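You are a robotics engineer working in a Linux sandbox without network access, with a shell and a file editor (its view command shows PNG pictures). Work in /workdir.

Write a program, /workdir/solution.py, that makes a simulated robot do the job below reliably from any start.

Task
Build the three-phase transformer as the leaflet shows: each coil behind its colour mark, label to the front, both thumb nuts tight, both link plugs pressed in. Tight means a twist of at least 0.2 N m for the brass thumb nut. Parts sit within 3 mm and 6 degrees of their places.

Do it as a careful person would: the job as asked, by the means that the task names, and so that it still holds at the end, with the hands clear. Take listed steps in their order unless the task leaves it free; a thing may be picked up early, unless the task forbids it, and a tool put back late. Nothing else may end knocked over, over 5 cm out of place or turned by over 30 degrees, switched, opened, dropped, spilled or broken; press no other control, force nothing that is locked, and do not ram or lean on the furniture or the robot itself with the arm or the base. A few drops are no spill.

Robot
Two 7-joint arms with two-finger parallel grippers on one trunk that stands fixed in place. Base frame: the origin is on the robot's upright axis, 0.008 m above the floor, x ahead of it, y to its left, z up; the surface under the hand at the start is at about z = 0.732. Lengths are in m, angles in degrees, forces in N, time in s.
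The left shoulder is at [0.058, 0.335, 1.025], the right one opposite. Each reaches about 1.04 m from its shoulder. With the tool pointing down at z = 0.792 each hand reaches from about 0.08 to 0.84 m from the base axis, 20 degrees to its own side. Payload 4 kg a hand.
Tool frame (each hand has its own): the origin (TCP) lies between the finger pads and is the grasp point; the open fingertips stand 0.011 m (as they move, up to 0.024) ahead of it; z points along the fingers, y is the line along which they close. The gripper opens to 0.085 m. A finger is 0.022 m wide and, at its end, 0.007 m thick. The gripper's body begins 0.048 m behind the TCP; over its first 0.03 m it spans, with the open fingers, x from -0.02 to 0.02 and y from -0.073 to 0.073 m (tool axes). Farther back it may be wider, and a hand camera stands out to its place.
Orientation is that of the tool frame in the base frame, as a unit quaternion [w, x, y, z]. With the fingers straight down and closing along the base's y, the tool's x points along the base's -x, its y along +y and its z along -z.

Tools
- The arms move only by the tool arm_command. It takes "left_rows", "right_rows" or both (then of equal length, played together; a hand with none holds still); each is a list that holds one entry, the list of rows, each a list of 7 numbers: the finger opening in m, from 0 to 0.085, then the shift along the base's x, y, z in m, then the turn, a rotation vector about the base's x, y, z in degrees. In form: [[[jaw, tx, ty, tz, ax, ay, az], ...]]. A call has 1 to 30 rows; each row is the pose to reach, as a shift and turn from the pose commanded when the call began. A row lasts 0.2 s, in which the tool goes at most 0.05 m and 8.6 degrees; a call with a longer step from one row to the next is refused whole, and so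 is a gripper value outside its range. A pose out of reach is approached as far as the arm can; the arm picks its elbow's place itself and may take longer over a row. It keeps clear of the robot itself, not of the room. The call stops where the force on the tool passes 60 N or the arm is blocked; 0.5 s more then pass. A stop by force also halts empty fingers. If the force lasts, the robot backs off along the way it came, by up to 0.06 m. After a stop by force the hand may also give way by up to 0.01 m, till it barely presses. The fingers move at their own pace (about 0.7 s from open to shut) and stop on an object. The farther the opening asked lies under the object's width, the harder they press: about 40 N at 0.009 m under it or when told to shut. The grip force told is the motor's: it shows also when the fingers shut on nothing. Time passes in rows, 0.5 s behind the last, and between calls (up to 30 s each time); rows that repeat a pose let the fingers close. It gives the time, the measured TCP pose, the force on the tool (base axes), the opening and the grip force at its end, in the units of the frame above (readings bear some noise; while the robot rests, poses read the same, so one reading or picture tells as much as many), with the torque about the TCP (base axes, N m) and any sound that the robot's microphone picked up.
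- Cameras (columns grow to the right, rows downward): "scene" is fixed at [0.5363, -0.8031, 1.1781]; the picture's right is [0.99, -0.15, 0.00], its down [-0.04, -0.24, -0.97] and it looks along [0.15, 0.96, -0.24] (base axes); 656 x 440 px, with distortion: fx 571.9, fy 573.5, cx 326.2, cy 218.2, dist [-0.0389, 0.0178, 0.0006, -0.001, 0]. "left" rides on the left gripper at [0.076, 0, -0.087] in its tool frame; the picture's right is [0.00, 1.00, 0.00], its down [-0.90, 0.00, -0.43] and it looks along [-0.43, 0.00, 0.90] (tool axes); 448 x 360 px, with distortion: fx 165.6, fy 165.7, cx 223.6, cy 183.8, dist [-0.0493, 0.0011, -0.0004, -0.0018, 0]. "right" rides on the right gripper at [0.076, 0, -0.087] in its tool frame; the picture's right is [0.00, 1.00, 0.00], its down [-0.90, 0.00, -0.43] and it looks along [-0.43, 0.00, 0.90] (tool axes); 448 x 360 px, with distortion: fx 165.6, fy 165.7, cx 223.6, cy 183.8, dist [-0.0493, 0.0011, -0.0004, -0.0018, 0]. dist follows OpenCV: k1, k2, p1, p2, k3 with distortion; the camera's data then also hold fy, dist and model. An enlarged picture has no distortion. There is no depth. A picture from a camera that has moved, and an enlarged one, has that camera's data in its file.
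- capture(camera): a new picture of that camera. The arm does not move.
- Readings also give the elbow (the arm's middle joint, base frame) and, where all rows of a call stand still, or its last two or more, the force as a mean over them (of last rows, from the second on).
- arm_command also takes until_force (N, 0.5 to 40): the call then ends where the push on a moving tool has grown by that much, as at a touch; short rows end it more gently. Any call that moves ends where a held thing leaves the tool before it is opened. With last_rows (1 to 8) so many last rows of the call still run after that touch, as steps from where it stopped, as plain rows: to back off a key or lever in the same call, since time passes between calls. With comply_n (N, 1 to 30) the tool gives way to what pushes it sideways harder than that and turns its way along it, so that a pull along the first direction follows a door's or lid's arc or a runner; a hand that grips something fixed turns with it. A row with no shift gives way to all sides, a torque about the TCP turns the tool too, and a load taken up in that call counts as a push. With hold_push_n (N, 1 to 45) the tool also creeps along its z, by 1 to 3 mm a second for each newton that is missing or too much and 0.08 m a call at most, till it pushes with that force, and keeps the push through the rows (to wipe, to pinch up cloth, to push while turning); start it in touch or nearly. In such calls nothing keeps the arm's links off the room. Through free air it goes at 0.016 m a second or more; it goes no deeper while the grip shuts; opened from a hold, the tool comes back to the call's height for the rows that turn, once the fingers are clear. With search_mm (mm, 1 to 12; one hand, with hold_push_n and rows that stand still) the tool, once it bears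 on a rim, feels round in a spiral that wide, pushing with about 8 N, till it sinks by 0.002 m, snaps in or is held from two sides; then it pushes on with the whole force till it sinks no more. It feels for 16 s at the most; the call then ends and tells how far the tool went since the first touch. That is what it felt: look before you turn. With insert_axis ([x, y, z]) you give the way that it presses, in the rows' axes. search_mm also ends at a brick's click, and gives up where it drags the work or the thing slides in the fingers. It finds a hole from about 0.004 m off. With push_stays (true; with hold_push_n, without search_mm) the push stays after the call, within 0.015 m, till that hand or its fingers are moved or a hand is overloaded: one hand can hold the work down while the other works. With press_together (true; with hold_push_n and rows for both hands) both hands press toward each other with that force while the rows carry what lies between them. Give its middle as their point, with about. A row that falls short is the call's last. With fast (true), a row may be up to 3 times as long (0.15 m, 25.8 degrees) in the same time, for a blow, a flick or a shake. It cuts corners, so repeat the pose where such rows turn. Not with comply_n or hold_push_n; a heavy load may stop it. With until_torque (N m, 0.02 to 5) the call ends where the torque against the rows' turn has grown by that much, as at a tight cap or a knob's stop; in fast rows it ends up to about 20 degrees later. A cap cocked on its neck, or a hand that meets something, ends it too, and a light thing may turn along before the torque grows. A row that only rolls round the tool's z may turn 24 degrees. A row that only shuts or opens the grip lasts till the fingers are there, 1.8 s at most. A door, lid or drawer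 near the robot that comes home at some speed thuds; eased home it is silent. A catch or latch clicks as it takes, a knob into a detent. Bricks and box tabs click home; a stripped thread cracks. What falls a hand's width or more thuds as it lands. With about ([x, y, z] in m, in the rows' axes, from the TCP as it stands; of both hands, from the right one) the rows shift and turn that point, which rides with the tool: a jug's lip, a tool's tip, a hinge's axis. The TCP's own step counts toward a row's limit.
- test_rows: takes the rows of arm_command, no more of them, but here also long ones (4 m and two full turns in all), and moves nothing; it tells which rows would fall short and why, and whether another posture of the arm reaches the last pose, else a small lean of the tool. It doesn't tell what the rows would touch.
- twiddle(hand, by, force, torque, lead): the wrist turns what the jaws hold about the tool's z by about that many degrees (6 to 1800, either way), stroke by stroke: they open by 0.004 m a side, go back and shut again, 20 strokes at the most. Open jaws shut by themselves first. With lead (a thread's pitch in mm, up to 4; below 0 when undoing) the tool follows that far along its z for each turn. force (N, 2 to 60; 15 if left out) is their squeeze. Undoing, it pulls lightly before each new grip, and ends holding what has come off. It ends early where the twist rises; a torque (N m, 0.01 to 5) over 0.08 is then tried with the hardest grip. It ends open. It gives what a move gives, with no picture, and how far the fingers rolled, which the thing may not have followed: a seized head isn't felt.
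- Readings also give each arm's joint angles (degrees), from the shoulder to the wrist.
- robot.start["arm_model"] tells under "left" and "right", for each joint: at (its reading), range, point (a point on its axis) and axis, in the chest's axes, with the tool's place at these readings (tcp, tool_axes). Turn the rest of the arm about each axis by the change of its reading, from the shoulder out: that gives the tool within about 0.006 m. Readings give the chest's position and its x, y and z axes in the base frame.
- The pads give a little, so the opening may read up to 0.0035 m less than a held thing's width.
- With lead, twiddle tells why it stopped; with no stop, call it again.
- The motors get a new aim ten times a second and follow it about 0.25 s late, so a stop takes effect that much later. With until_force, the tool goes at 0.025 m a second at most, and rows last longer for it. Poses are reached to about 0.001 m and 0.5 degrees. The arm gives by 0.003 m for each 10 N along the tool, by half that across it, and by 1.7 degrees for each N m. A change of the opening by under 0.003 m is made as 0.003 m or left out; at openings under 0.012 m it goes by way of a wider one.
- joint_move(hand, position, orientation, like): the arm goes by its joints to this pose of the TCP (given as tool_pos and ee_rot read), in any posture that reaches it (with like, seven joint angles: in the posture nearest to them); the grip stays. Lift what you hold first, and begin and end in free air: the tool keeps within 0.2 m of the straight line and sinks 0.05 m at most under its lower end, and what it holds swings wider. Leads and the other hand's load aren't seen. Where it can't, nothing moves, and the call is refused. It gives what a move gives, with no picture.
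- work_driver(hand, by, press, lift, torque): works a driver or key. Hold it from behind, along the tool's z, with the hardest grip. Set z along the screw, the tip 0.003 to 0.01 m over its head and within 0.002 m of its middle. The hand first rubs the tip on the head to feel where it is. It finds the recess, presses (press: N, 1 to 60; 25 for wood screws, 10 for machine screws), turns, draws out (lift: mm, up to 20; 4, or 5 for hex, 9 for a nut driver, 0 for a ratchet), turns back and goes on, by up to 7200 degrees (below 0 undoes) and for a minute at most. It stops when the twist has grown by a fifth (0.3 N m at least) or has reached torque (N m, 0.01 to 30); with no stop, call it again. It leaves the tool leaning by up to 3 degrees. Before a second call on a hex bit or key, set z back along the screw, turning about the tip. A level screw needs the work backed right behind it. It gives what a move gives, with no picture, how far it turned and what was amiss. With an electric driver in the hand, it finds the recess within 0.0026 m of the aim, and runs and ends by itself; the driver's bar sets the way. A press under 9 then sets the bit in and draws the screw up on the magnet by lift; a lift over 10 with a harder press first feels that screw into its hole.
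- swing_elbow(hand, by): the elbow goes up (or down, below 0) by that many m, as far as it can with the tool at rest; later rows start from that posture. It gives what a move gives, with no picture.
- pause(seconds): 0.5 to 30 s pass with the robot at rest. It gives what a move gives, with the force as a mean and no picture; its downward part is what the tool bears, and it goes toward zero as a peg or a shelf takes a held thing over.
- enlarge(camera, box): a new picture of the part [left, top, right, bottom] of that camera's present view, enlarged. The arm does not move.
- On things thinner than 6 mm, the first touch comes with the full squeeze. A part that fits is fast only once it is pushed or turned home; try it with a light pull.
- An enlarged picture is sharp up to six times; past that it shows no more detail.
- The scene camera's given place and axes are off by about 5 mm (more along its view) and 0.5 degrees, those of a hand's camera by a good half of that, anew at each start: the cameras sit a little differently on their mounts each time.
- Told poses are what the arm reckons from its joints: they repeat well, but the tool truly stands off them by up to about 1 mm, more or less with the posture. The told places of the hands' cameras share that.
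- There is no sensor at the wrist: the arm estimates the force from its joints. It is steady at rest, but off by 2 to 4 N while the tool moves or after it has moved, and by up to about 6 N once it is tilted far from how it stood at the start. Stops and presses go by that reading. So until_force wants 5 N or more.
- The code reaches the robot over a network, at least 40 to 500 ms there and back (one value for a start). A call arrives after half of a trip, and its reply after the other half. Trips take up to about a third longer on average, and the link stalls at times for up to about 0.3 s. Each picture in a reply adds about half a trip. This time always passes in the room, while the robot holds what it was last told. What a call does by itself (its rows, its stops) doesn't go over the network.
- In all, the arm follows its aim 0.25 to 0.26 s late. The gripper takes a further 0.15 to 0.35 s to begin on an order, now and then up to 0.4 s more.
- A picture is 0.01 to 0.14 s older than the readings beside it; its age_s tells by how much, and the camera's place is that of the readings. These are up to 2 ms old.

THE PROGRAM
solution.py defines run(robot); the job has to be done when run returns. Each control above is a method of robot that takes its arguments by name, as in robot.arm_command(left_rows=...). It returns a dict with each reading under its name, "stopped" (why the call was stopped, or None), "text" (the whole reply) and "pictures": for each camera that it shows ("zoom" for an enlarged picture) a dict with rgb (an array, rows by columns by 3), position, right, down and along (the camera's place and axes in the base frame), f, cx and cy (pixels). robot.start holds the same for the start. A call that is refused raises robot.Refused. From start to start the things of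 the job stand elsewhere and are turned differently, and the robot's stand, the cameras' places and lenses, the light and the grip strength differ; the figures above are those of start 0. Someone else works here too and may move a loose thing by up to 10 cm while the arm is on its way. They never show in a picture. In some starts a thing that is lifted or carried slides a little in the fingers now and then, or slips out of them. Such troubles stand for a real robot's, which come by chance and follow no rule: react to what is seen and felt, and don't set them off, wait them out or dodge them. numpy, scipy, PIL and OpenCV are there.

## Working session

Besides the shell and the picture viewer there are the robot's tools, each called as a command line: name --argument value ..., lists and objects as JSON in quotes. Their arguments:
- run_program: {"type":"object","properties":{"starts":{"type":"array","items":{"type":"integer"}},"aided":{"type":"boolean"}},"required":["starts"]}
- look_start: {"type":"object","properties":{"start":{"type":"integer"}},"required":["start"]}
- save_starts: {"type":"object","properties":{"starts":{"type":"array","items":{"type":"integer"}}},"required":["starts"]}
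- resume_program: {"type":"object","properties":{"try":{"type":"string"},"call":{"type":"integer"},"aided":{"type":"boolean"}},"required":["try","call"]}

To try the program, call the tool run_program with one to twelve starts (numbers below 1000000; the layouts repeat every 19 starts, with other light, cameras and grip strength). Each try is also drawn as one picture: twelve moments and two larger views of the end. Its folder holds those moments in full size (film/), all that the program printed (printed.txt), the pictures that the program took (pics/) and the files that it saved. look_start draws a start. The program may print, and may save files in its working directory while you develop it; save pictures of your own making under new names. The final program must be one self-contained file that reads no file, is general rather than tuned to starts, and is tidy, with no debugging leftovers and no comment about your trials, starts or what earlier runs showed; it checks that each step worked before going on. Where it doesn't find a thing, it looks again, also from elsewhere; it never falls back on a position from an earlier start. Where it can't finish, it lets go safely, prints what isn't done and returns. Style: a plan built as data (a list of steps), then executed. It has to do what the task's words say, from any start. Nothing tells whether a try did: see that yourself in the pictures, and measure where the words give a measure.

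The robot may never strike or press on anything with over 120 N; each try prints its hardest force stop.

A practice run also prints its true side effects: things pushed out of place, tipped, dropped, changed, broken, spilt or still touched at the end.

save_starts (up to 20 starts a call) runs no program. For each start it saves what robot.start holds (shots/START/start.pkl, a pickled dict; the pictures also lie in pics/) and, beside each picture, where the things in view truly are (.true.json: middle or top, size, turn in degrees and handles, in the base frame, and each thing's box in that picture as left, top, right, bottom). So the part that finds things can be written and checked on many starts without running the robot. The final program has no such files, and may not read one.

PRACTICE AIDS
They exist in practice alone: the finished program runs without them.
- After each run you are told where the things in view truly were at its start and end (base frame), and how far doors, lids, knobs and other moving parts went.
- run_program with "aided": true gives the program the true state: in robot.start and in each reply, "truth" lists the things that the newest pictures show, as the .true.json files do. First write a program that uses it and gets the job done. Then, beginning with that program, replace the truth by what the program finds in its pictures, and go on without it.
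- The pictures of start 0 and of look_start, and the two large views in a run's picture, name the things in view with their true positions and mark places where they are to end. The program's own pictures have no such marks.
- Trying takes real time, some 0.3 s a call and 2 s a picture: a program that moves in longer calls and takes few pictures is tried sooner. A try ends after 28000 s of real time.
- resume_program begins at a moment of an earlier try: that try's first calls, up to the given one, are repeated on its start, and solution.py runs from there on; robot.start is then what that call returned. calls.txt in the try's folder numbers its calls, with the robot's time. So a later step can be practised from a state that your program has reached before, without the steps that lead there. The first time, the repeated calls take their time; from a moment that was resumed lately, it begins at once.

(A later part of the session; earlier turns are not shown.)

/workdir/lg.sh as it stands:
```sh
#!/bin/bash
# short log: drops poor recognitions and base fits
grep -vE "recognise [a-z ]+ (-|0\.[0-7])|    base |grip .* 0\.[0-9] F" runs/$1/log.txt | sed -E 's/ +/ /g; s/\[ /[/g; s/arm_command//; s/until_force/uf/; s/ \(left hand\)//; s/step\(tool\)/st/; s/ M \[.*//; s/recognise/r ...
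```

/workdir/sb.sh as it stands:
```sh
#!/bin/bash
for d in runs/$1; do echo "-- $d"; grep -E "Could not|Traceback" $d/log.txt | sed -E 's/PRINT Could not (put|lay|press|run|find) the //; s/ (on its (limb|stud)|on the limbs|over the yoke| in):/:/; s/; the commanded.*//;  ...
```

View /workdir/start0/pics/000_scene.png

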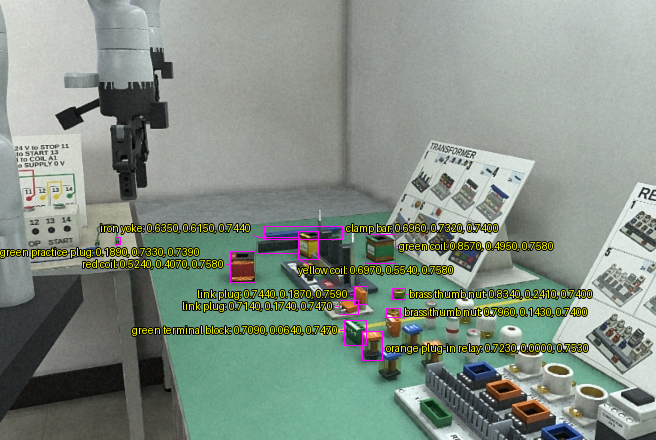

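run_program --starts '[304,309,311,314,315,318,319,321,322,305,306,308]' --aided true

```text
start 304: the program ran to its end; ended at 1360 s after 451 calls; force stops 0; side effects: none; picture: runs/034_start304/film.png
truly, at the start (base frame, m): yellow coil middle [0.599, 0.533, 0.77], turned -66.0 degrees; green coil middle [0.759, 0.474, 0.77], turned -74.0 degrees; red coil middle [0.426, 0.387, 0.77], turned -92.0 degrees; iron yoke middle [0.537, 0.595, 0.756], turned 14.0 degrees; clamp bar middle [0.598, 0.712, 0.751], turned -168.0 degrees; brass thumb nut middle [0.736, 0.22, 0.752], turned -91.0 degrees; link plug middle [0.616, 0.154, 0.758], turned 113.0 degrees; brass thumb nut middle [0.698, 0.123, 0.752], turned -116.0 degrees; link plug middle [0.646, 0.167, 0.77], turned -78.0 degrees; transformer base middle [0.608, 0.348, 0.811], turned -78.0 degrees
truly, at the end (base frame, m): yellow coil middle [0.614, 0.413, 0.808], turned -78.0 degrees; green coil middle [0.627, 0.352, 0.808], turned -78.0 degrees; red coil middle [0.64, 0.291, 0.808], turned -78.0 degrees; iron yoke middle [0.628, 0.351, 0.85], turned -78.0 degrees; clamp bar middle [0.627, 0.351, 0.859], turned 102.0 degrees; brass thumb nut middle [0.607, 0.447, 0.875], turned 54.0 degrees; link plug middle [0.565, 0.31, 0.781], turned 102.0 degrees; brass thumb nut middle [0.648, 0.257, 0.875], turned 11.0 degrees; link plug middle [0.553, 0.363, 0.781], turned -78.0 degrees; transformer base middle [0.608, 0.348, 0.811], turned -78.0 degrees
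[451 p146 t1360] PRINT The transformer is built. | setbacks 1 real 1913

start 309: the program ran to its end; ended at 1272 s after 427 calls; force stops 0; side effects: none; picture: runs/034_start309/film.png
truly, at the start (base frame, m): yellow coil middle [0.648, 0.367, 0.761], turned -102.0 degrees; green coil middle [0.764, 0.365, 0.761], turned -118.0 degrees; red coil middle [0.421, 0.316, 0.761], turned -52.0 degrees; iron yoke middle [0.788, 0.461, 0.747], turned -152.0 degrees; clamp bar middle [0.712, 0.201, 0.742], turned -92.0 degrees; brass thumb nut middle [0.686, 0.057, 0.743], turned -96.0 degrees; link plug middle [0.529, -0.013, 0.761], turned -92.0 degrees; brass thumb nut middle [0.684, -0.012, 0.743], turned -98.0 degrees; link plug middle [0.606, -0.008, 0.747], turned 54.0 degrees; green terminal block middle [0.515, -0.125, 0.75], turned -86.0 degrees; orange plug-in relay middle [0.512, -0.191, 0.755], turned -98.0 degrees; orange terminal block middle [0.587, -0.128, 0.75], turned -99.0 degrees; blue plug-in relay middle [0.51, -0.255, 0.755], turned -84.0 degrees; blue plug-in relay middle [0.584, -0.194, 0.755], turned -87.0 degrees; transformer base middle [0.587, 0.17, 0.802], turned -92.0 degrees; fuse cartridge middle [0.66, -0.133, 0.76], turned -92.0 degrees
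truly, at the end (base frame, m): yellow coil middle [0.61, 0.232, 0.799], turned -92.0 degrees; green coil middle [0.607, 0.169, 0.799], turned -92.0 degrees; red coil middle [0.604, 0.108, 0.799], turned -92.0 degrees; iron yoke middle [0.607, 0.169, 0.841], turned 88.0 degrees; clamp bar middle [0.608, 0.169, 0.85], turned -92.0 degrees; brass thumb nut middle [0.61, 0.266, 0.866], turned -164.0 degrees; link plug middle [0.538, 0.199, 0.771], turned 88.0 degrees; brass thumb nut middle [0.603, 0.073, 0.865], turned 90.0 degrees; link plug middle [0.536, 0.145, 0.771], turned 88.0 degrees; green practice plug middle [0.176, 0.651, 0.741], turned -2.0 degrees; blue plug-in relay middle [0.51, -0.255, 0.755], turned -84.0 degrees; orange plug-in relay middle [0.582, -0.258, 0.755], turned -102.0 degrees
[427 p139 t1272] PRINT The transformer is built. | setbacks 0 real 1887

start 311: the program ran to its end; ended at 1489 s after 513 calls; force stops 0; side effects: none; picture: runs/034_start311/film.png
truly, at the start (base frame, m): yellow coil middle [0.587, 0.477, 0.771], turned -91.0 degrees; green coil middle [0.721, 0.458, 0.771], turned -67.0 degrees; red coil middle [0.432, 0.358, 0.771], turned -94.0 degrees; iron yoke middle [0.746, 0.562, 0.757], turned -168.0 degrees; clamp bar middle [0.707, 0.229, 0.752], turned 99.0 degrees; brass thumb nut middle [0.661, 0.105, 0.753], turned -104.0 degrees; link plug middle [0.532, 0.072, 0.771], turned -85.0 degrees; brass thumb nut middle [0.742, 0.088, 0.753], turned -97.0 degrees; link plug middle [0.611, 0.073, 0.756], turned 1.0 degrees; transformer base middle [0.566, 0.261, 0.812], turned -85.0 degrees; leaflet middle [0.892, 0.308, 0.878], turned -82.0 degrees
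truly, at the end (base frame, m): yellow coil middle [0.581, 0.325, 0.809], turned -85.0 degrees; green coil middle [0.585, 0.262, 0.809], turned -85.0 degrees; red coil middle [0.592, 0.2, 0.809], turned -85.0 degrees; iron yoke middle [0.586, 0.262, 0.851], turned 95.0 degrees; clamp bar middle [0.586, 0.262, 0.86], turned 95.0 degrees; brass thumb nut middle [0.594, 0.166, 0.876], turned 80.0 degrees; link plug middle [0.513, 0.283, 0.782], turned 95.0 degrees; brass thumb nut middle [0.577, 0.359, 0.876], turned -162.0 degrees; link plug middle [0.518, 0.229, 0.782], turned 95.0 degrees; transformer base middle [0.566, 0.261, 0.812], turned -85.0 degrees; green practice plug middle [0.098, 0.686, 0.751], turned 5.0 degrees
[513 p163 t1489] PRINT The transformer is built. | setbacks 0 real 2008

start 314: the program ran to its end; ended at 1286 s after 460 calls; force stops 0; side effects: none; picture: runs/034_start314/film.png
truly, at the start (base frame, m): yellow coil middle [0.76, 0.231, 0.773], turned -94.0 degrees; green coil middle [0.843, 0.172, 0.773], turned -106.0 degrees; red coil middle [0.522, 0.184, 0.773], turned -102.0 degrees; iron yoke middle [0.508, 0.043, 0.759], turned 113.0 degrees; clamp bar middle [0.834, 0.011, 0.755], turned -120.0 degrees; brass thumb nut middle [0.714, -0.1, 0.755], turned 178.0 degrees; link plug middle [0.589, -0.093, 0.774], turned -104.0 degrees; brass thumb nut middle [0.753, -0.148, 0.755], turned -76.0 degrees; link plug middle [0.672, -0.115, 0.755], turned -100.0 degrees; orange plug-in relay middle [0.536, -0.264, 0.768], turned -110.0 degrees; green terminal block middle [0.552, -0.2, 0.762], turned -98.0 degrees; blue plug-in relay middle [0.521, -0.327, 0.768], turned -96.0 degrees; blue plug-in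 relay middle [0.606, -0.282, 0.768], turned -99.0 degrees; orange terminal block middle [0.622, -0.218, 0.762], turned -111.0 degrees; orange plug-in relay middle [0.591, -0.344, 0.768], turned -114.0 degrees; fuse cartridge middle [0.692, -0.237, 0.772], turned -104.0 degrees
truly, at the end (base frame, m): yellow coil middle [0.716, 0.13, 0.811], turned -104.0 degrees; green coil middle [0.701, 0.07, 0.811], turned -104.0 degrees; red coil middle [0.685, 0.01, 0.811], turned -104.0 degrees; iron yoke middle [0.701, 0.069, 0.853], turned 76.0 degrees; clamp bar middle [0.701, 0.07, 0.863], turned -104.0 degrees; brass thumb nut middle [0.678, -0.024, 0.878], turned 113.0 degrees; link plug middle [0.639, 0.113, 0.784], turned 76.0 degrees; brass thumb nut middle [0.724, 0.164, 0.878], turned -139.0 degrees; link plug middle [0.627, 0.06, 0.784], turned 76.0 degrees; green practice plug middle [0.376, 0.628, 0.753], turned -14.0 degrees; blue plug-in relay middle [0.521, -0.327, 0.768], turned -96.0 degrees; orange plug-in relay middle [0.591, -0.344, 0.768], turned -114.0 degrees; orange plug-in relay middle [0.536, -0.264, 0.768], turned -110.0 degrees; blue plug-in relay middle [0.606, -0.282, 0.768], turned -99.0 degrees; fuse cartridge middle [0.662, -0.361, 0.772], turned -104.0 degrees
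[460 p144 t1286] PRINT The transformer is built. | setbacks 0 real 1923

start 315: the program ran to its end; ended at 1216 s after 439 calls; force stops 0; side effects: none; picture: runs/034_start315/film.png
truly, at the start (base frame, m): yellow coil middle [0.561, 0.621, 0.766], turned -79.0 degrees; green coil middle [0.675, 0.613, 0.766], turned 135.0 degrees; red coil middle [0.374, 0.526, 0.766], turned -81.0 degrees; iron yoke middle [0.482, 0.761, 0.752], turned 158.0 degrees; clamp bar middle [0.723, 0.367, 0.747], turned -93.0 degrees; brass thumb nut middle [0.667, 0.257, 0.748], turned -171.0 degrees; link plug middle [0.587, 0.218, 0.754], turned -78.0 degrees; brass thumb nut middle [0.767, 0.223, 0.748], turned -48.0 degrees; link plug middle [0.611, 0.216, 0.766], turned -78.0 degrees; transformer base middle [0.573, 0.398, 0.807], turned -78.0 degrees
truly, at the end (base frame, m): yellow coil middle [0.58, 0.462, 0.804], turned -78.0 degrees; green coil middle [0.594, 0.402, 0.804], turned -78.0 degrees; red coil middle [0.606, 0.341, 0.804], turned -78.0 degrees; iron yoke middle [0.594, 0.401, 0.846], turned 101.0 degrees; clamp bar middle [0.593, 0.401, 0.855], turned 102.0 degrees; brass thumb nut middle [0.573, 0.497, 0.871], turned -40.0 degrees; link plug middle [0.53, 0.361, 0.777], turned 102.0 degrees; brass thumb nut middle [0.613, 0.307, 0.871], turned 147.0 degrees; link plug middle [0.519, 0.414, 0.776], turned -78.0 degrees; transformer base middle [0.573, 0.398, 0.807], turned -78.0 degrees
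[439 p144 t1216] PRINT The transformer is built. | setbacks 0 real 1773

start 318: the program ran to its end; ended at 1270 s after 426 calls; force stops 0; side effects: none; picture: runs/034_start318/film.png
truly, at the start (base frame, m): yellow coil middle [0.671, 0.582, 0.76], turned -75.0 degrees; green coil middle [0.745, 0.603, 0.76], turned -158.0 degrees; red coil middle [0.548, 0.532, 0.76], turned 12.0 degrees; iron yoke middle [0.671, 0.754, 0.746], turned -31.0 degrees; clamp bar middle [0.833, 0.459, 0.742], turned 109.0 degrees; brass thumb nut middle [0.81, 0.302, 0.742], turned -132.0 degrees; link plug middle [0.682, 0.175, 0.749], turned 69.0 degrees; brass thumb nut middle [0.825, 0.19, 0.742], turned -71.0 degrees; link plug middle [0.715, 0.199, 0.761], turned -80.0 degrees; green terminal block middle [0.675, 0.078, 0.749], turned -74.0 degrees; orange plug-in relay middle [0.686, 0.013, 0.755], turned -86.0 degrees; blue plug-in relay middle [0.696, -0.05, 0.755], turned -72.0 degrees
truly, at the end (base frame, m): yellow coil middle [0.694, 0.447, 0.798], turned -80.0 degrees; green coil middle [0.705, 0.384, 0.798], turned -80.0 degrees; red coil middle [0.715, 0.324, 0.798], turned -81.0 degrees; iron yoke middle [0.705, 0.385, 0.84], turned -81.0 degrees; clamp bar middle [0.705, 0.385, 0.85], turned 99.0 degrees; brass thumb nut middle [0.688, 0.481, 0.865], turned 149.0 degrees; link plug middle [0.64, 0.347, 0.771], turned 99.0 degrees; brass thumb nut middle [0.72, 0.289, 0.865], turned 44.0 degrees; link plug middle [0.631, 0.4, 0.771], turned -81.0 degrees; green practice plug middle [0.185, 0.769, 0.74], turned 10.0 degrees
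[426 p137 t1269] PRINT The transformer is built. | setbacks 0 real 1790

start 319: the program ran to its end; ended at 1390 s after 514 calls; force stops 0; side effects: none; picture: runs/034_start319/film.png
truly, at the start (base frame, m): yellow coil middle [0.642, 0.484, 0.775], turned -72.0 degrees; green coil middle [0.782, 0.437, 0.775], turned -77.0 degrees; red coil middle [0.546, 0.469, 0.775], turned -20.0 degrees; iron yoke middle [0.443, 0.37, 0.761], turned 65.0 degrees; clamp bar middle [0.768, 0.227, 0.756], turned 85.0 degrees; brass thumb nut middle [0.674, 0.04, 0.757], turned 133.0 degrees; link plug middle [0.471, 0.104, 0.755], turned 26.0 degrees; brass thumb nut middle [0.757, 0.072, 0.757], turned -89.0 degrees; link plug middle [0.615, 0.063, 0.775], turned -89.0 degrees; green terminal block middle [0.556, -0.051, 0.764], turned -83.0 degrees; orange plug-in relay middle [0.557, -0.117, 0.769], turned -95.0 degrees; blue plug-in relay middle [0.558, -0.181, 0.769], turned -81.0 degrees; orange terminal block middle [0.628, -0.05, 0.764], turned -96.0 degrees; transformer base middle [0.613, 0.248, 0.816], turned -89.0 degrees; blue plug-in relay middle [0.629, -0.116, 0.769], turned -84.0 degrees; orange plug-in relay middle [0.629, -0.18, 0.769], turned -99.0 degrees
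truly, at the end (base frame, m): yellow coil middle [0.633, 0.31, 0.813], turned -90.0 degrees; green coil middle [0.634, 0.248, 0.813], turned -90.0 degrees; red coil middle [0.635, 0.185, 0.813], turned -89.0 degrees; iron yoke middle [0.634, 0.247, 0.855], turned -90.0 degrees; clamp bar middle [0.635, 0.248, 0.864], turned 91.0 degrees; brass thumb nut middle [0.633, 0.345, 0.88], turned 31.0 degrees; link plug middle [0.564, 0.22, 0.785], turned 91.0 degrees; brass thumb nut middle [0.634, 0.151, 0.88], turned 109.0 degrees; link plug middle [0.563, 0.274, 0.785], turned -89.0 degrees
[514 p171 t1390] PRINT The transformer is built. | setbacks 1 real 2018

start 321: the program ran to its end; ended at 1220 s after 431 calls; force stops 0; side effects: none; picture: runs/034_start321/film.png
truly, at the start (base frame, m): yellow coil middle [0.749, 0.332, 0.763], turned 164.0 degrees; green coil middle [0.86, 0.212, 0.763], turned -60.0 degrees; red coil middle [0.601, 0.32, 0.763], turned -144.0 degrees; iron yoke middle [0.731, 0.443, 0.749], turned 0.0 degrees; clamp bar middle [0.835, 0.021, 0.744], turned -99.0 degrees; brass thumb nut middle [0.723, -0.044, 0.745], turned -105.0 degrees; link plug middle [0.602, -0.045, 0.763], turned -101.0 degrees; brass thumb nut middle [0.746, -0.122, 0.745], turned -74.0 degrees; link plug middle [0.651, -0.054, 0.763], turned -101.0 degrees; green terminal block middle [0.572, -0.155, 0.752], turned -95.0 degrees; orange plug-in relay middle [0.559, -0.219, 0.757], turned -107.0 degrees; orange terminal block middle [0.642, -0.168, 0.752], turned -108.0 degrees; blue plug-in relay middle [0.63, -0.233, 0.757], turned -96.0 degrees; blue plug-in relay middle [0.548, -0.282, 0.757], turned -93.0 degrees; fuse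 cartridge middle [0.714, -0.183, 0.762], turned -101.0 degrees; orange plug-in relay middle [0.619, -0.296, 0.757], turned -111.0 degrees
truly, at the end (base frame, m): yellow coil middle [0.716, 0.185, 0.801], turned -101.0 degrees; green coil middle [0.706, 0.124, 0.801], turned -101.0 degrees; red coil middle [0.693, 0.063, 0.801], turned -100.0 degrees; iron yoke middle [0.704, 0.122, 0.843], turned -101.0 degrees; clamp bar middle [0.705, 0.123, 0.852], turned -101.0 degrees; brass thumb nut middle [0.687, 0.028, 0.868], turned 91.0 degrees; link plug middle [0.631, 0.11, 0.773], turned 79.0 degrees; brass thumb nut middle [0.723, 0.219, 0.868], turned -118.0 degrees; link plug middle [0.641, 0.163, 0.773], turned -101.0 degrees; green practice plug middle [0.349, 0.663, 0.743], turned -11.0 degrees; blue plug-in relay middle [0.548, -0.282, 0.757], turned -93.0 degrees; orange plug-in relay middle [0.619, -0.296, 0.757], turned -111.0 degrees
[431 p137 t1220] PRINT The transformer is built. | setbacks 0 real 1840

start 322: the program ran to its end; ended at 1123 s after 394 calls; force stops 0; side effects: none; picture: runs/034_start322/film.png
truly, at the start (base frame, m): yellow coil middle [0.561, 0.427, 0.773], turned -95.0 degrees; green coil middle [0.742, 0.39, 0.773], turned -74.0 degrees; red coil middle [0.407, 0.281, 0.773], turned -84.0 degrees; iron yoke middle [0.682, 0.266, 0.759], turned 95.0 degrees; clamp bar middle [0.754, 0.227, 0.755], turned -79.0 degrees; brass thumb nut middle [0.625, 0.012, 0.755], turned -82.0 degrees; link plug middle [0.501, 0.027, 0.756], turned -87.0 degrees; brass thumb nut middle [0.697, 0.03, 0.755], turned -104.0 degrees; link plug middle [0.575, 0.038, 0.774], turned -85.0 degrees; transformer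 base middle [0.56, 0.222, 0.815], turned -85.0 degrees; blue plug-in relay middle [0.536, -0.209, 0.768], turned -77.0 degrees; orange plug-in relay middle [0.607, -0.203, 0.768], turned -95.0 degrees; fuse cartridge middle [0.68, -0.197, 0.772], turned -85.0 degrees; orange plug-in relay middle [0.53, -0.145, 0.768], turned -91.0 degrees; burnt coil middle [0.64, -0.86, 0.764], turned -77.0 degrees
truly, at the end (base frame, m): yellow coil middle [0.575, 0.287, 0.811], turned -85.0 degrees; green coil middle [0.579, 0.223, 0.811], turned -86.0 degrees; red coil middle [0.585, 0.162, 0.811], turned -86.0 degrees; iron yoke middle [0.58, 0.223, 0.853], turned 95.0 degrees; clamp bar middle [0.58, 0.224, 0.863], turned -85.0 degrees; brass thumb nut middle [0.588, 0.127, 0.878], turned 113.0 degrees; link plug middle [0.512, 0.191, 0.784], turned 95.0 degrees; brass thumb nut middle [0.572, 0.321, 0.878], turned 162.0 degrees; link plug middle [0.508, 0.245, 0.784], turned -85.0 degrees; blue plug-in relay middle [0.536, -0.209, 0.768], turned -77.0 degrees; transformer base middle [0.56, 0.222, 0.815], turned -85.0 degrees
[394 p132 t1123] PRINT The transformer is built. | setbacks 0 real 1829

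start 305: the program ran to its end; ended at 1251 s after 434 calls; force stops 0; side effects: none; picture: runs/034_start305/film.png
truly, at the start (base frame, m): yellow coil middle [0.565, 0.49, 0.768], turned -94.0 degrees; green coil middle [0.657, 0.499, 0.768], turned -124.0 degrees; red coil middle [0.456, 0.418, 0.768], turned -103.0 degrees; iron yoke middle [0.577, 0.649, 0.754], turned 105.0 degrees; clamp bar middle [0.708, 0.245, 0.749], turned -95.0 degrees; brass thumb nut middle [0.618, 0.068, 0.75], turned 151.0 degrees; link plug middle [0.513, 0.058, 0.768], turned -87.0 degrees; brass thumb nut middle [0.715, 0.044, 0.75], turned -89.0 degrees; link plug middle [0.563, 0.061, 0.768], turned -87.0 degrees; green terminal block middle [0.509, -0.055, 0.757], turned -81.0 degrees; orange plug-in relay middle [0.513, -0.121, 0.762], turned -93.0 degrees; blue plug-in relay middle [0.517, -0.185, 0.762], turned -79.0 degrees; orange terminal block middle [0.581, -0.051, 0.757], turned -94.0 degrees; blue plug-in relay middle [0.585, -0.117, 0.762], turned -82.0 degrees; orange plug-in relay middle [0.588, -0.181, 0.762], turned -97.0 degrees; fuse cartridge middle [0.654, -0.049, 0.767], turned -87.0 degrees
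truly, at the end (base frame, m): yellow coil middle [0.569, 0.309, 0.806], turned -86.0 degrees; green coil middle [0.573, 0.247, 0.806], turned -87.0 degrees; red coil middle [0.576, 0.185, 0.806], turned -86.0 degrees; iron yoke middle [0.573, 0.246, 0.848], turned -87.0 degrees; clamp bar middle [0.573, 0.246, 0.857], turned -87.0 degrees; brass thumb nut middle [0.567, 0.344, 0.873], turned 41.0 degrees; link plug middle [0.501, 0.269, 0.778], turned 93.0 degrees; brass thumb nut middle [0.578, 0.15, 0.873], turned 55.0 degrees; link plug middle [0.504, 0.216, 0.779], turned -87.0 degrees; transformer base middle [0.552, 0.246, 0.809], turned -87.0 degrees; green practice plug middle [0.098, 0.685, 0.748], turned 3.0 degrees
[434 p144 t1251] PRINT The transformer is built. | setbacks 0 real 1919

start 306: the program ran to its end; ended at 1246 s after 447 calls; force stops 0; side effects: none; picture: runs/034_start306/film.png
truly, at the start (base frame, m): yellow coil middle [0.639, 0.477, 0.77], turned 94.0 degrees; green coil middle [0.733, 0.428, 0.77], turned -131.0 degrees; red coil middle [0.549, 0.483, 0.77], turned -109.0 degrees; iron yoke middle [0.658, 0.592, 0.756], turned -33.0 degrees; clamp bar middle [0.73, 0.236, 0.751], turned -110.0 degrees; brass thumb nut middle [0.633, 0.072, 0.752], turned -95.0 degrees; link plug middle [0.535, 0.077, 0.77], turned -90.0 degrees; brass thumb nut middle [0.73, 0.045, 0.752], turned -76.0 degrees; link plug middle [0.585, 0.077, 0.77], turned -90.0 degrees; green terminal block middle [0.524, -0.036, 0.759], turned -84.0 degrees; orange plug-in relay middle [0.524, -0.102, 0.764], turned -96.0 degrees; blue plug-in relay middle [0.523, -0.166, 0.764], turned -82.0 degrees; orange terminal block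 middle [0.596, -0.036, 0.759], turned -97.0 degrees; blue plug-in relay middle [0.596, -0.102, 0.764], turned -85.0 degrees; orange plug-in relay middle [0.595, -0.166, 0.764], turned -100.0 degrees; fuse cartridge middle [0.669, -0.039, 0.769], turned -90.0 degrees
truly, at the end (base frame, m): yellow coil middle [0.606, 0.323, 0.808], turned -91.0 degrees; green coil middle [0.607, 0.262, 0.808], turned -90.0 degrees; red coil middle [0.605, 0.199, 0.808], turned -90.0 degrees; iron yoke middle [0.607, 0.262, 0.85], turned -91.0 degrees; clamp bar middle [0.607, 0.261, 0.859], turned 90.0 degrees; brass thumb nut middle [0.606, 0.165, 0.875], turned -49.0 degrees; link plug middle [0.537, 0.289, 0.781], turned 90.0 degrees; brass thumb nut middle [0.607, 0.359, 0.875], turned 67.0 degrees; link plug middle [0.536, 0.235, 0.781], turned -90.0 degrees; green practice plug middle [0.161, 0.729, 0.75], turned 0.0 degrees; transformer base middle [0.586, 0.262, 0.811], turned -90.0 degrees
[447 p148 t1246] PRINT The transformer is built. | setbacks 0 real 1853

start 308: the program ran to its end; ended at 2999 s after 1355 calls; force stops 0; side effects: none; picture: runs/034_start308/film.png
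truly, at the start (base frame, m): yellow coil middle [0.568, 0.449, 0.758], turned -78.0 degrees; green coil middle [0.648, 0.486, 0.758], turned -143.0 degrees; red coil middle [0.41, 0.31, 0.758], turned -75.0 degrees; iron yoke middle [0.511, 0.577, 0.744], turned -137.0 degrees; clamp bar middle [0.722, 0.287, 0.739], turned -90.0 degrees; brass thumb nut middle [0.753, 0.115, 0.74], turned -179.0 degrees; link plug middle [0.532, 0.07, 0.758], turned -84.0 degrees; brass thumb nut middle [0.641, 0.04, 0.74], turned -77.0 degrees; link plug middle [0.582, 0.075, 0.758], turned -84.0 degrees; transformer base middle [0.562, 0.259, 0.799], turned -84.0 degrees; blue plug-in relay middle [0.549, -0.173, 0.752], turned -76.0 degrees; orange plug-in relay middle [0.62, -0.165, 0.752], turned -94.0 degrees
truly, at the end (base frame, m): yellow coil middle [0.575, 0.323, 0.796], turned -83.0 degrees; green coil middle [0.582, 0.261, 0.796], turned -84.0 degrees; red coil middle [0.589, 0.199, 0.796], turned -84.0 degrees; iron yoke middle [0.582, 0.261, 0.838], turned 97.0 degrees; clamp bar middle [0.979, 0.609, 0.739], turned -84.0 degrees; brass thumb nut middle [0.753, 0.115, 0.74], turned -179.0 degrees; link plug middle [0.532, 0.07, 0.758], turned -84.0 degrees; brass thumb nut middle [0.641, 0.04, 0.74], turned -77.0 degrees; link plug middle [0.582, 0.075, 0.758], turned -84.0 degrees; transformer base middle [0.562, 0.259, 0.799], turned -84.0 degrees
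e right thumb nut on its stud; run the right thumb nut down; tighten the right thumb nut; tighten the left thumb nut; make sure that the right thumb nut is still tight; make sure that the left thumb nut is still tight; find the plugs' holder; press the left link plug in; press the right link plug in | setbacks 12 real 3166
```

```bash
cd /workdir && ./sb.sh '034_*' 200; grep -n "=====" runs/034_start308/log.txt; ./lg.sh 034_start308 220 | awk '/clamp bar over/{f=1} f' | head -70
```

```text
-- runs/034_start304
[406 p134] right plug in: the plug has moved
-- runs/034_start305
-- runs/034_start306
-- runs/034_start308
[160 p56] clamp bar: the fingers missed the clamp bar
[234 p78] clamp bar: no loose clamp bar is in sight
[346 p102] clamp bar: the clamp bar doesn't come to sit in its place
    x5
[904 p222] clamp bar: the fingers met something beside the clamp bar
[1014 p246] clamp bar: the clamp bar doesn't come to sit in its place
    x4
-- runs/034_start309
-- runs/034_start311
-- runs/034_start314
-- runs/034_start315
-- runs/034_start318
-- runs/034_start319
[74 p25] green coil: the green coil has moved
-- runs/034_start321
-- runs/034_start322
1:[0 p0 t0] ===== find the transformer base
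4:[38 p12 t48] ===== put the yellow coil on its limb
21:[65 p22 t103] ===== put the green coil on its limb
37:[92 p32 t154] ===== put the red coil on its limb
53:[119 p42 t207] ===== lay the yoke on the limbs
70:[148 p53 t253] ===== put the clamp bar over the yoke
491:[1350 p318 t2989] ===== take the hands clear
[148 p53 t253] ===== put the clamp bar over the yoke
[154 p55 t262] rec clamp bar 1.99 col 0.99 err [-0.2 -0.3 0.6] dyaw -0 tilt 0/0
[154 p55 t262] rec clamp bar 1.14 col 0.81 err [-10.7 -10.1 8.8] dyaw 178 tilt 89/0
[154 p55 t262] leg left last tips [0. -0. 3.2] w 0.033 | pick lean 0 roll -86 tipped 0 | put lean 0 roll -76 1.5s
[157 p56 t274] fol clamp bar 1.98 col 0.99 st [0. 0.1 0.2 -0. -0.1 0. ] err [-0.3 -0.3 0.4] dyaw -0 tilt 0/0
[160 p56 t281] DISOWN clamp bar err [-0.3 -0.3 0.4] dyaw -0 tilt 0/0
[160 p56 t281] PRINT Could not put the clamp bar over the yoke: the fingers missed the clamp bar
[180 p62 t310] survey
[186 p64 t319] rec clamp bar 1.90 col 1.00 err [-0.8 0.7 0.5] dyaw 0 tilt 90/90
[192 p66 t331] fol clamp bar 1.89 col 0.97 st [0. 0. -0.2 -0. -0. 0. ] err [-0.8 0.3 0.9] dyaw 0 tilt 90/90
[192 p66 t331] inspect clamp bar 1.89 err [-0.8 0.3 0.9] dyaw 0 tilt 90/90
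[192 p66 t331] leg NONE
[192 p66 t331] shove [658. 300.3 759.8] [698. 300.3 759.8] part [684.2 300.3 748.9] 2.3s
[196 p66 t348]  {'uf': 10} | stop: None | [698. 299.9 759.5] F [0.1, 1.1, 1.3]
[204 p68 t357] rec clamp bar 0.86 col 0.02 err [10.4 2.5 1.4] dyaw 0 tilt 90/90
[204 p68 t357] nothing at [724.1 299.9 748.6]
[222 p74 t384] survey
[228 p76 t393] rec clamp bar 0.82 col 0.03 err [10.4 3.3 0.5] dyaw 0 tilt 90/90
[228 p76 t393] nothing at [715.5 298.6 739.7]
[234 p78 t403] rec clamp bar 0.98 col 0.05 err [-0.7 6. 0.5] dyaw 0 tilt 90/90
[234 p78 t403] nothing at [715.5 298.6 739.7]
[234 p78 t403] PRINT Could not put the clamp bar over the yoke: no loose clamp bar is in sight
[242 p80 t416] rec clamp bar 1.90 col 1.00 err [-0.6 1.5 0.5] dyaw 0 tilt 90/90
[248 p82 t427] fol clamp bar 1.87 col 0.97 st [0. 0. 0.5 0. -0. 0. ] err [-0.3 0.2 0.1] dyaw 0 tilt 90/90
[248 p82 t427] inspect clamp bar 1.87 err [-0.3 0.2 0.1] dyaw 0 tilt 90/90
[248 p82 t427] leg NONE
[248 p82 t427] shove [687.8 300.2 759. ] [727.8 300.2 759. ] part [714.7 300.2 748.1] 2.9s
[252 p82 t444]  {'uf': 10} | stop: None | [727.4 300.1 758.7] F [1.2, 0.0, 0.9]
[260 p84 t453] rec clamp bar 1.90 col 1.00 err [-0.6 0.3 0.5] dyaw 180 tilt 90/90
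[266 p86 t464] fol clamp bar 1.83 col 0.96 st [0.1 0.1 0.5 -0. -0. 0. ] err [-0.6 -0.2 0.2] dyaw 180 tilt 90/90
[266 p86 t464] inspect clamp bar 1.83 err [-0.6 -0.2 0.2] dyaw 180 tilt 90/90
[266 p86 t464] leg NONE
[266 p86 t464] shove [691.2 208.5 759.1] [711.2 243.2 759.1] part [744.4 300.8 748.2] 3.6s
[270 p86 t483]  {'uf': 10} | stop: None | [710.9 243.4 759.4] F [0.6, 0.1, 1.7]
[278 p88 t493] rec clamp bar 1.90 col 1.00 err [-1.2 -1.4 0.3] dyaw -0 tilt 93/90
[284 p90 t504] fol clamp bar 1.74 col 0.93 st [0.7 0.1 0.7 -0. 0. -0.1] err [-0.5 -0.1 -0. ] dyaw 0 tilt 90/90
[284 p90 t504] inspect clamp bar 1.74 err [-0.5 -0.1 -0. ] dyaw 0 tilt 90/90
[284 p90 t504] leg NONE
[284 p90 t504] shove [713.8 186.2 758.8] [724.1 224.8 758.8] part [744.5 300.9 748. ] 3.9s
[288 p90 t524]  {'uf': 10} | stop: None | [724.5 224.7 758.8] F [1.0, 0.9, 1.3]
[296 p92 t534] rec clamp bar 1.94 col 0.99 err [-0.6 0.9 0.5] dyaw -0 tilt 90/90
[302 p94 t545] fol clamp bar 1.87 col 0.95 st [0.2 0.1 0.3 0. -0. 0. ] err [-0.5 -0.2 0.4] dyaw 0 tilt 90/90
[302 p94 t545] inspect clamp bar 1.87 err [-0.5 -0.2 0.4] dyaw 0 tilt 90/90
[302 p94 t545] leg NONE
[302 p94 t545] shove [744.5 176.9 759.3] [744.5 216.9 759.3] part [744.5 300.8 748.4] 3.8s
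[307 p94 t566]  {'uf': 10} | stop: None | [744.4 217.1 759.8] F [2.0, -0.4, 0.4]
[315 p96 t576] rec clamp bar 1.88 col 1.00 err [-0.8 0.6 0.5] dyaw 0 tilt 90/90
[321 p98 t587] fol clamp bar 1.81 col 0.96 st [0. 0. 0.3 -0. -0. 0. ] err [-0.8 0.1 0.4] dyaw 0 tilt 90/90
[321 p98 t587] inspect clamp bar 1.81 err [-0.8 0.1 0.4] dyaw 0 tilt 90/90
[321 p98 t587] leg NONE
[321 p98 t587] shove [713.5 223.5 759.3] [723.9 262.1 759.3] part [744.2 338.1 748.4] 3.7s
[325 p98 t606]  {'uf': 10} | stop: None | [723.8 261.8 759.1] F [1.6, 1.6, 1.2]
[333 p100 t616] rec clamp bar 1.89 col 0.99 err [-0.9 -0.5 0.6] dyaw -180 tilt 90/90
[339 p102 t627] fol clamp bar 1.82 col 0.95 st [0.1 0.1 0.6 -0. -0. -0. ] err [-0.9 0.1 0.1] dyaw -180 tilt 90/90
[339 p102 t627] inspect clamp bar 1.82 err [-0.9 0.1 0.1] dyaw -180 tilt 90/90
[339 p102 t627] leg NONE
[339 p102 t627] shove [744.1 214.2 758.9] [744.1 254.2 758.9] part [744.1 338.1 748.1] 3.8s
[344 p102 t648]  {'uf': 10} | stop: None | [744.4 254.4 759.4] F [1.8, 0.3, 1.0]
[346 p102 t652] PRINT Could not put the clamp bar over the yoke: the clamp bar doesn't come to sit in its place
[354 p104 t663] rec clamp bar 1.46 col 0.85 err [0.1 0.7 -0.2] dyaw -180 tilt 92/90
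[360 p106 t674] fol clamp bar 1.84 col 0.95 st [0.1 0.1 -0.2 -0. -0. 0. ] err [-0.6 -0.2 0.9] dyaw -180 tilt 90/90
[360 p106 t674] inspect clamp bar 1.84 err [-0.6 -0.2 0.9] dyaw -180 tilt 90/90
[360 p106 t674] leg NONE
[360 p106 t674] shove [712.7 261.2 759.8] [723.1 299.9 759.8] part [743.4 375.8 748.9] 4.0s
[364 p106 t691]  {'uf': 10} | stop: None | [722.9 300.6 759.4] F [1.2, -0.3, 1.1]
[372 p108 t702] rec clamp bar 1.85 col 0.98 err [-0.2 -0.2 0.6] dyaw 0 tilt 90/90
[378 p110 t712] fol clamp bar 1.83 col 0.95 st [0. 0. -0.3 -0. 0. -0. ] err [-0.4 -0.3 1. ] dyaw 0 tilt 90/90
[378 p110 t712] inspect clamp bar 1.83 err [-0.4 -0.3 1. ] dyaw 0 tilt 90/90
[378 p110 t712] leg NONE
[378 p110 t712] shove [743.6 251.8 759.9] [743.6 291.8 759.9] part [743.6 375.7 749. ] 3.7s
```

View /workdir/runs/034_start308/film.png

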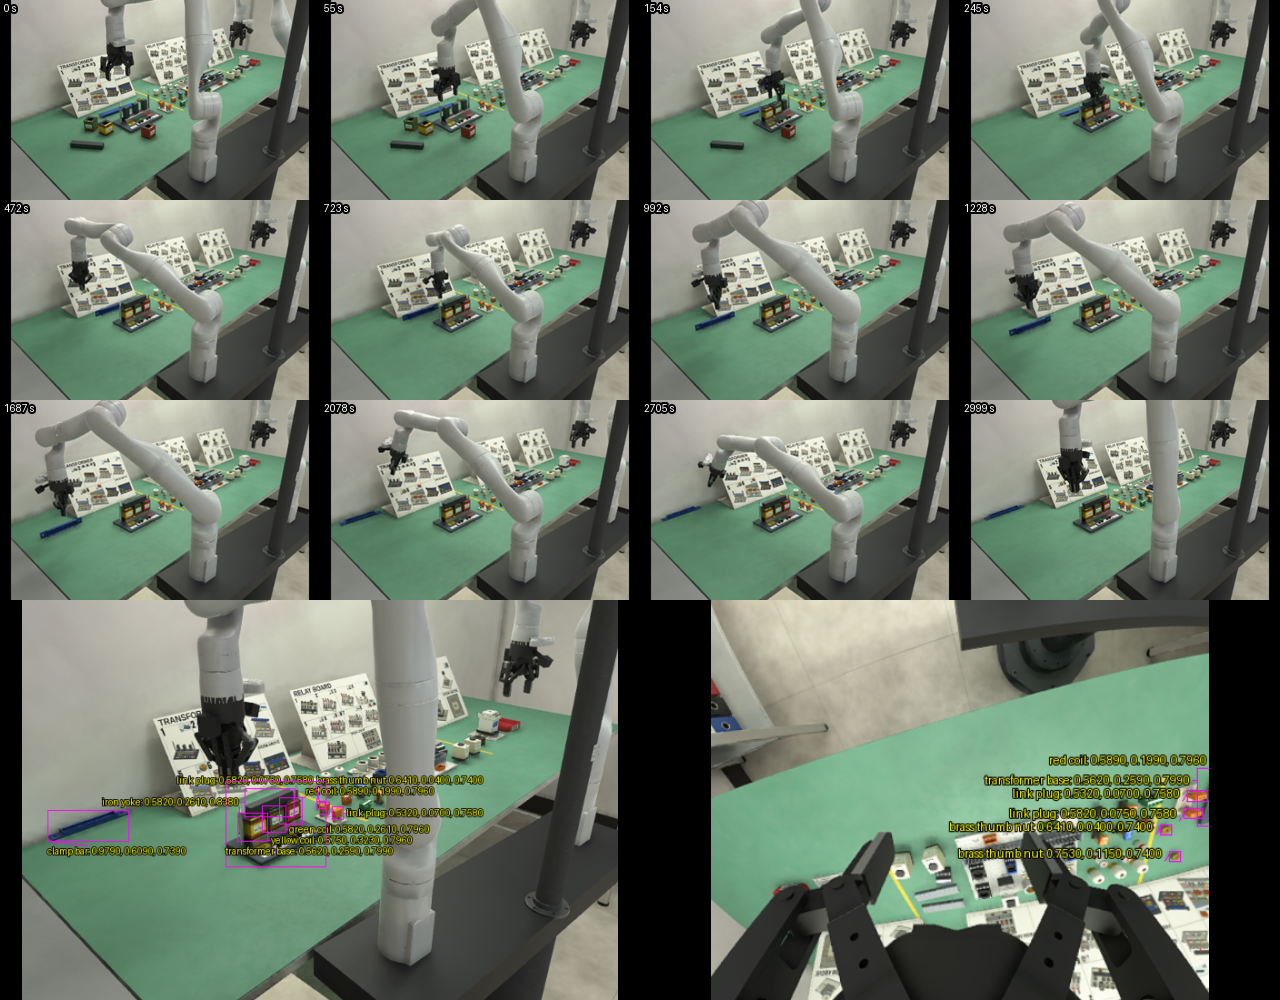

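```bash
cd /workdir && sed -n 70,82p runs/034_start308/log.txt | cut -c1-260; sed -n 155,165p runs/034_start308/calls.txt | cut -c1-300; grep -E "^(15[6-9]|16[0-3]) " runs/034_start308/joints.txt; cat runs/034_start308/printed.txt | head; ls runs/034_start308 | grep -v pkl | head -20; grep -h "grip 21.0" runs/0[123]*/log.txt | awk '{print $7,$8}' | sort -n | uniq -c | awk '{printf "%s:%s/%s ",$1,$2,$3}'; grep -c "missed" runs/0[123]*/log.txt | grep -v ":0"
```

```text
[148 p53 t253] ===== put the clamp bar over the yoke
[154 p55 t262] recognise clamp bar 1.99 col 0.99 at [721.8 286.7 739.6] err [-0.2 -0.3  0.6] dyaw -0 tilt 0/0
[154 p55 t262] recognise clamp bar 1.14 col 0.81 at [711.3 276.9 747.8] err [-10.7 -10.1   8.8] dyaw 178 tilt 89/0
[154 p55 t262] leg left last tips [ 0.  -0.   3.2] w 0.033 | pick lean 0 roll -86 tipped 0 | put lean 0 roll -76 1.5s
[157 p56 t274] follow clamp bar 1.98 col 0.99 step(tool) [ 0.   0.1  0.2 -0.  -0.1  0. ] at [721.7 286.7 739.4] err [-0.3 -0.3  0.4] dyaw -0 tilt 0/0
[160 p56 t281] grip 21.0 -> 20.9 0.0 F [ 1.2 -0.1  2.1]
[160 p56 t281] DISOWN clamp bar at [721.7 286.7 739.4] err [-0.3 -0.3  0.4] dyaw -0 tilt 0/0
[160 p56 t281] PRINT Could not put the clamp bar over the yoke: the fingers missed the clamp bar
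[161 p56 t283] grip 30.9 -> 30.8 0.0 F [ 1.5 -0.1  2. ]
[180 p62 t310] survey
[186 p64 t319] recognise clamp bar 1.90 col 1.00 at [684.2 300.7 748.5] err [-0.8  0.7  0.5] dyaw 0 tilt 90/90
[186 p64 t319] recognise clamp bar 0.05 col -0.01 at [721.  288.6 738.4] err [ 36.  -11.4  -9.6] dyaw 3 tilt 179/90
[192 p66 t331] follow clamp bar 1.89 col 0.97 step(tool) [ 0.   0.  -0.2 -0.  -0.   0. ] at [684.2 300.3 748.9] err [-0.8  0.3  0.9] dyaw 0 tilt 90/90
155 269.4 s test_rows
156 273.7 s arm_command
157 274.0 s enlarge
158 275.8 s arm_command
159 279.5 s arm_command
160 281.3 s arm_command
161 283.1 s arm_command
162 284.9 s arm_command
163 285.7 s test_rows
164 290.7 s arm_command
165 291.0 s enlarge
156 arm_command left [-0.4, 60.9, -11.0, 49.0, 10.0, 70.5, 81.9] [0.7218, 0.287, 0.8184]
158 arm_command left [-0.1, 61.3, -10.9, 48.2, 10.2, 71.4, 81.8] [0.7217, 0.2869, 0.8182]
159 arm_command left [-0.1, 65.2, -10.6, 50.2, 10.6, 65.6, 81.4] [0.7218, 0.2862, 0.763]
160 arm_command left [-0.1, 65.1, -10.5, 51.3, 10.7, 64.3, 81.2] [0.7212, 0.2862, 0.7588]
161 arm_command left [-0.1, 65.1, -10.5, 51.3, 10.7, 64.3, 81.2] [0.7214, 0.2862, 0.759]
162 arm_command left [-0.2, 61.0, -11.1, 48.8, 10.4, 70.8, 81.6] [0.7211, 0.2861, 0.819]
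e right thumb nut on its stud; run the right thumb nut down; tighten the right thumb nut; tighten the left thumb nut; make sure that the right thumb nut is still tight; make sure that the left thumb nut is still tight; find the plugs' holder; press the left link plug in; press the right link plug in | setbacks 12 real 3166
calls.txt
film
film.png
joints.txt
log.txt
pics
printed.txt
relief_0044.png
relief_0071.png
relief_0098.png
relief_0126.png
relief_0154.png
solution.py
1:20.8/0.1 1:20.9/0.0 1:32.6/39.7 1:32.6/40.0 1:32.6/45.3 1:32.7/39.0 1:32.7/39.5 1:32.7/39.6 1:32.7/39.8 2:32.7/39.9 1:32.7/40.0 4:32.7/40.1 1:32.7/40.5 2:32.7/40.6 1:32.7/42.9 1:32.7/43.1 1:32.7/45.4 1:32.7/46.0 1:32.7/48.4 1:32.7/50.5 1:32.7/50.6 2:32.7/50.7 1:32.8/36.6 1:32.8/37.0 2:32.8/42.6 1:32.8/43.1 1:32.8/43.6 1:32.8/43.7 1:32.8/44.3 1:32.8/46.6 1:32.8/46.8 1:32.8/48.7 1:32.8/50.5 3:32.8/50.6 3:32.8/50.9 2:32.8/51.0 1:32.8/51.1 1:32.9/40.6 2:32.9/40.8 2:32.9/40.9 1:32.9/41.9 1:32.9/43.9 1:32.9/44.0 1:32.9/47.4 1:33.1/38.9 1:33.1/40.9 1:33.1/43.1 1:33.1/47.7 1:33.2/39.5 2:33.2/40.0 1:33.2/42.6 1:33.2/44.9 1:33.2/48.0 1:33.2/49.0 1:33.3/42.8 1:33.3/45.5 1:33.3/47.6 1:33.3/50.5 1:33.3/50.6 1:33.3/50.7 1:33.5/48.1 1:33.6/39.8 1:33.6/46.0 1:33.7/41.1 1:33.7/50.9 1:33.9/39.3 1:33.9/39.5 1:34.0/44.6 1:34.0/51.3 1:34.0/51.8 1:34.0/52.0 1:34.1/46.7 runs/016_start0/log.txt:1
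runs/016_start10/log.txt:2
runs/018_start3/log.txt:1
runs/019_start0/log.txt:1
runs/019_start7/log.txt:1
runs/024_start203/log.txt:1
runs/024_start207/log.txt:1
runs/024_start208/log.txt:1
runs/027_start2/log.txt:2
runs/027_start4/log.txt:1
runs/030_start0/log.txt:1
runs/030_start3/log.txt:2
runs/034_start308/log.txt:1
```

```bash
cd /workdir && cat roll.py; cat ed.py; for r in 016_start0 018_start3 019_start0 019_start7 024_start203 024_start207 024_start208; do echo $r; grep -B4 -A14 "missed" runs/$r/log.txt | grep -E "follow|missed|recognise [a-z ]+ 1\.[2-9]" | head -3 | sed -E 's/step\(tool\) \[[^]]*\]//' | cut -c1-170; done
```

```text
_rn=Fit.roll_needed; _seen=set()
def _roll(s,h):
    r=_rn(s,h)
    if s.text in _seen: return r
    _seen.add(s.text); return 90 if s.kind is IRON_YOKE else 180
Fit.roll_needed=_roll; ATTEMPTS=4
_lu=Worker.line_up
def _line(w,*a):
    if w.held.kind not in _seen: _seen.add(w.held.kind); w.hand.untwist()
    return _lu(w,*a)
Worker.line_up=_line

def sub(f,a,b):
    f=__import__('glob').glob(f'src/{f}*')[0]; s=open(f).read(); assert s.count(a)==1,(f,a,s.count(a)); open(f,'w').write(s.replace(a,b))
def between(f,a,b,new):
    f=__import__('glob').glob(f'src/{f}*')[0]; s=open(f).read(); i=s.index(a); j=s.index(b,i) if b else len(s); open(f,'w').write(s[:i]+new+s[j:])
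016_start0
[52 p24 t95] recognise green coil 1.47 col 0.51 at [857.2 495.  758.7] err [0.2 0.  0.7] dyaw -0 tilt 0/0
[54 p25 t109] follow green coil 1.50 col 0.52  at [857.  495.1 758.7] err [0.  0.1 0.7] dyaw -0 tilt 0/0
[57 p25 t116] PRINT Could not put the green coil on its limb: the fingers missed the green coil
018_start3
[31 p15 t71] follow yellow coil 1.75 col 0.77  at [679.8 319.8 766.1] err [-0.2 -0.2  0.1] dyaw -0 tilt 0/0
[34 p15 t78] PRINT Could not put the yellow coil on its limb: the fingers missed the yellow coil
[40 p17 t88] recognise yellow coil 1.46 col 0.54 at [658.8 387.4 766.8] err [-0.2 -0.6  0.8] dyaw -0 tilt 0/0
019_start0
[140 p59 t266] recognise clamp bar 1.86 col 0.98 at [695.8 732.3 740.1] err [-0.2  0.3  0.1] dyaw -0 tilt 0/0
[142 p60 t275] follow clamp bar 1.97 col 1.00  at [695.9 732.1 740. ] err [-0.1  0.1  0. ] dyaw -0 tilt 0/0
[145 p60 t282] PRINT Could not put the clamp bar over the yoke: the fingers missed the clamp bar
019_start7
[240 p99 t623] follow thumb nut 1.80 col 0.99  at [742.   87.9 751.4] err [-0.  -0.1 -0.6] dyaw -145 tilt 0/0
[243 p99 t631] PRINT Could not put the right thumb nut on its stud: the fingers missed the thumb nut
[249 p101 t638] recognise thumb nut 1.67 col 0.99 at [715.6 144.6 751.3] err [-0.4 -0.4 -0.7] dyaw 98 tilt 0/0
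024_start203
[188 p81 t536] follow thumb nut 0.91 col 0.70  at [767.6 -32.1 784. ] err [ 89.6 -42.1  30. ] dyaw -43 tilt 0/0
[190 p82 t553] follow thumb nut 0.70 col 0.49  at [767.5 -30.9 784.5] err [ 89.5 -40.9  30.5] dyaw -46 tilt 27/0
[193 p82 t562] PRINT Could not put the right thumb nut on its stud: the fingers missed the thumb nut
024_start207
[53 p24 t89] recognise green coil 1.49 col 0.54 at [860.9 211.5 767.4] err [ 0.9 -0.5 -0.6] dyaw -0 tilt 0/0
[56 p25 t107] follow green coil 1.89 col 0.90  at [861.  210.8 767.4] err [ 1.  -1.2 -0.6] dyaw -0 tilt 0/0
[59 p25 t114] PRINT Could not put the green coil on its limb: the fingers missed the green coil
024_start208
[52 p24 t90] recognise green coil 1.35 col 0.53 at [741.2 391.6 757.4] err [-0.8  1.6 -0.6] dyaw 0 tilt 0/0
[54 p25 t107] follow green coil 1.49 col 0.63  at [741.3 391.4 756.9] err [-0.7  1.4 -1.1] dyaw 0 tilt 0/0
[57 p25 t114] PRINT Could not put the green coil on its limb: the fingers missed the green coil
```

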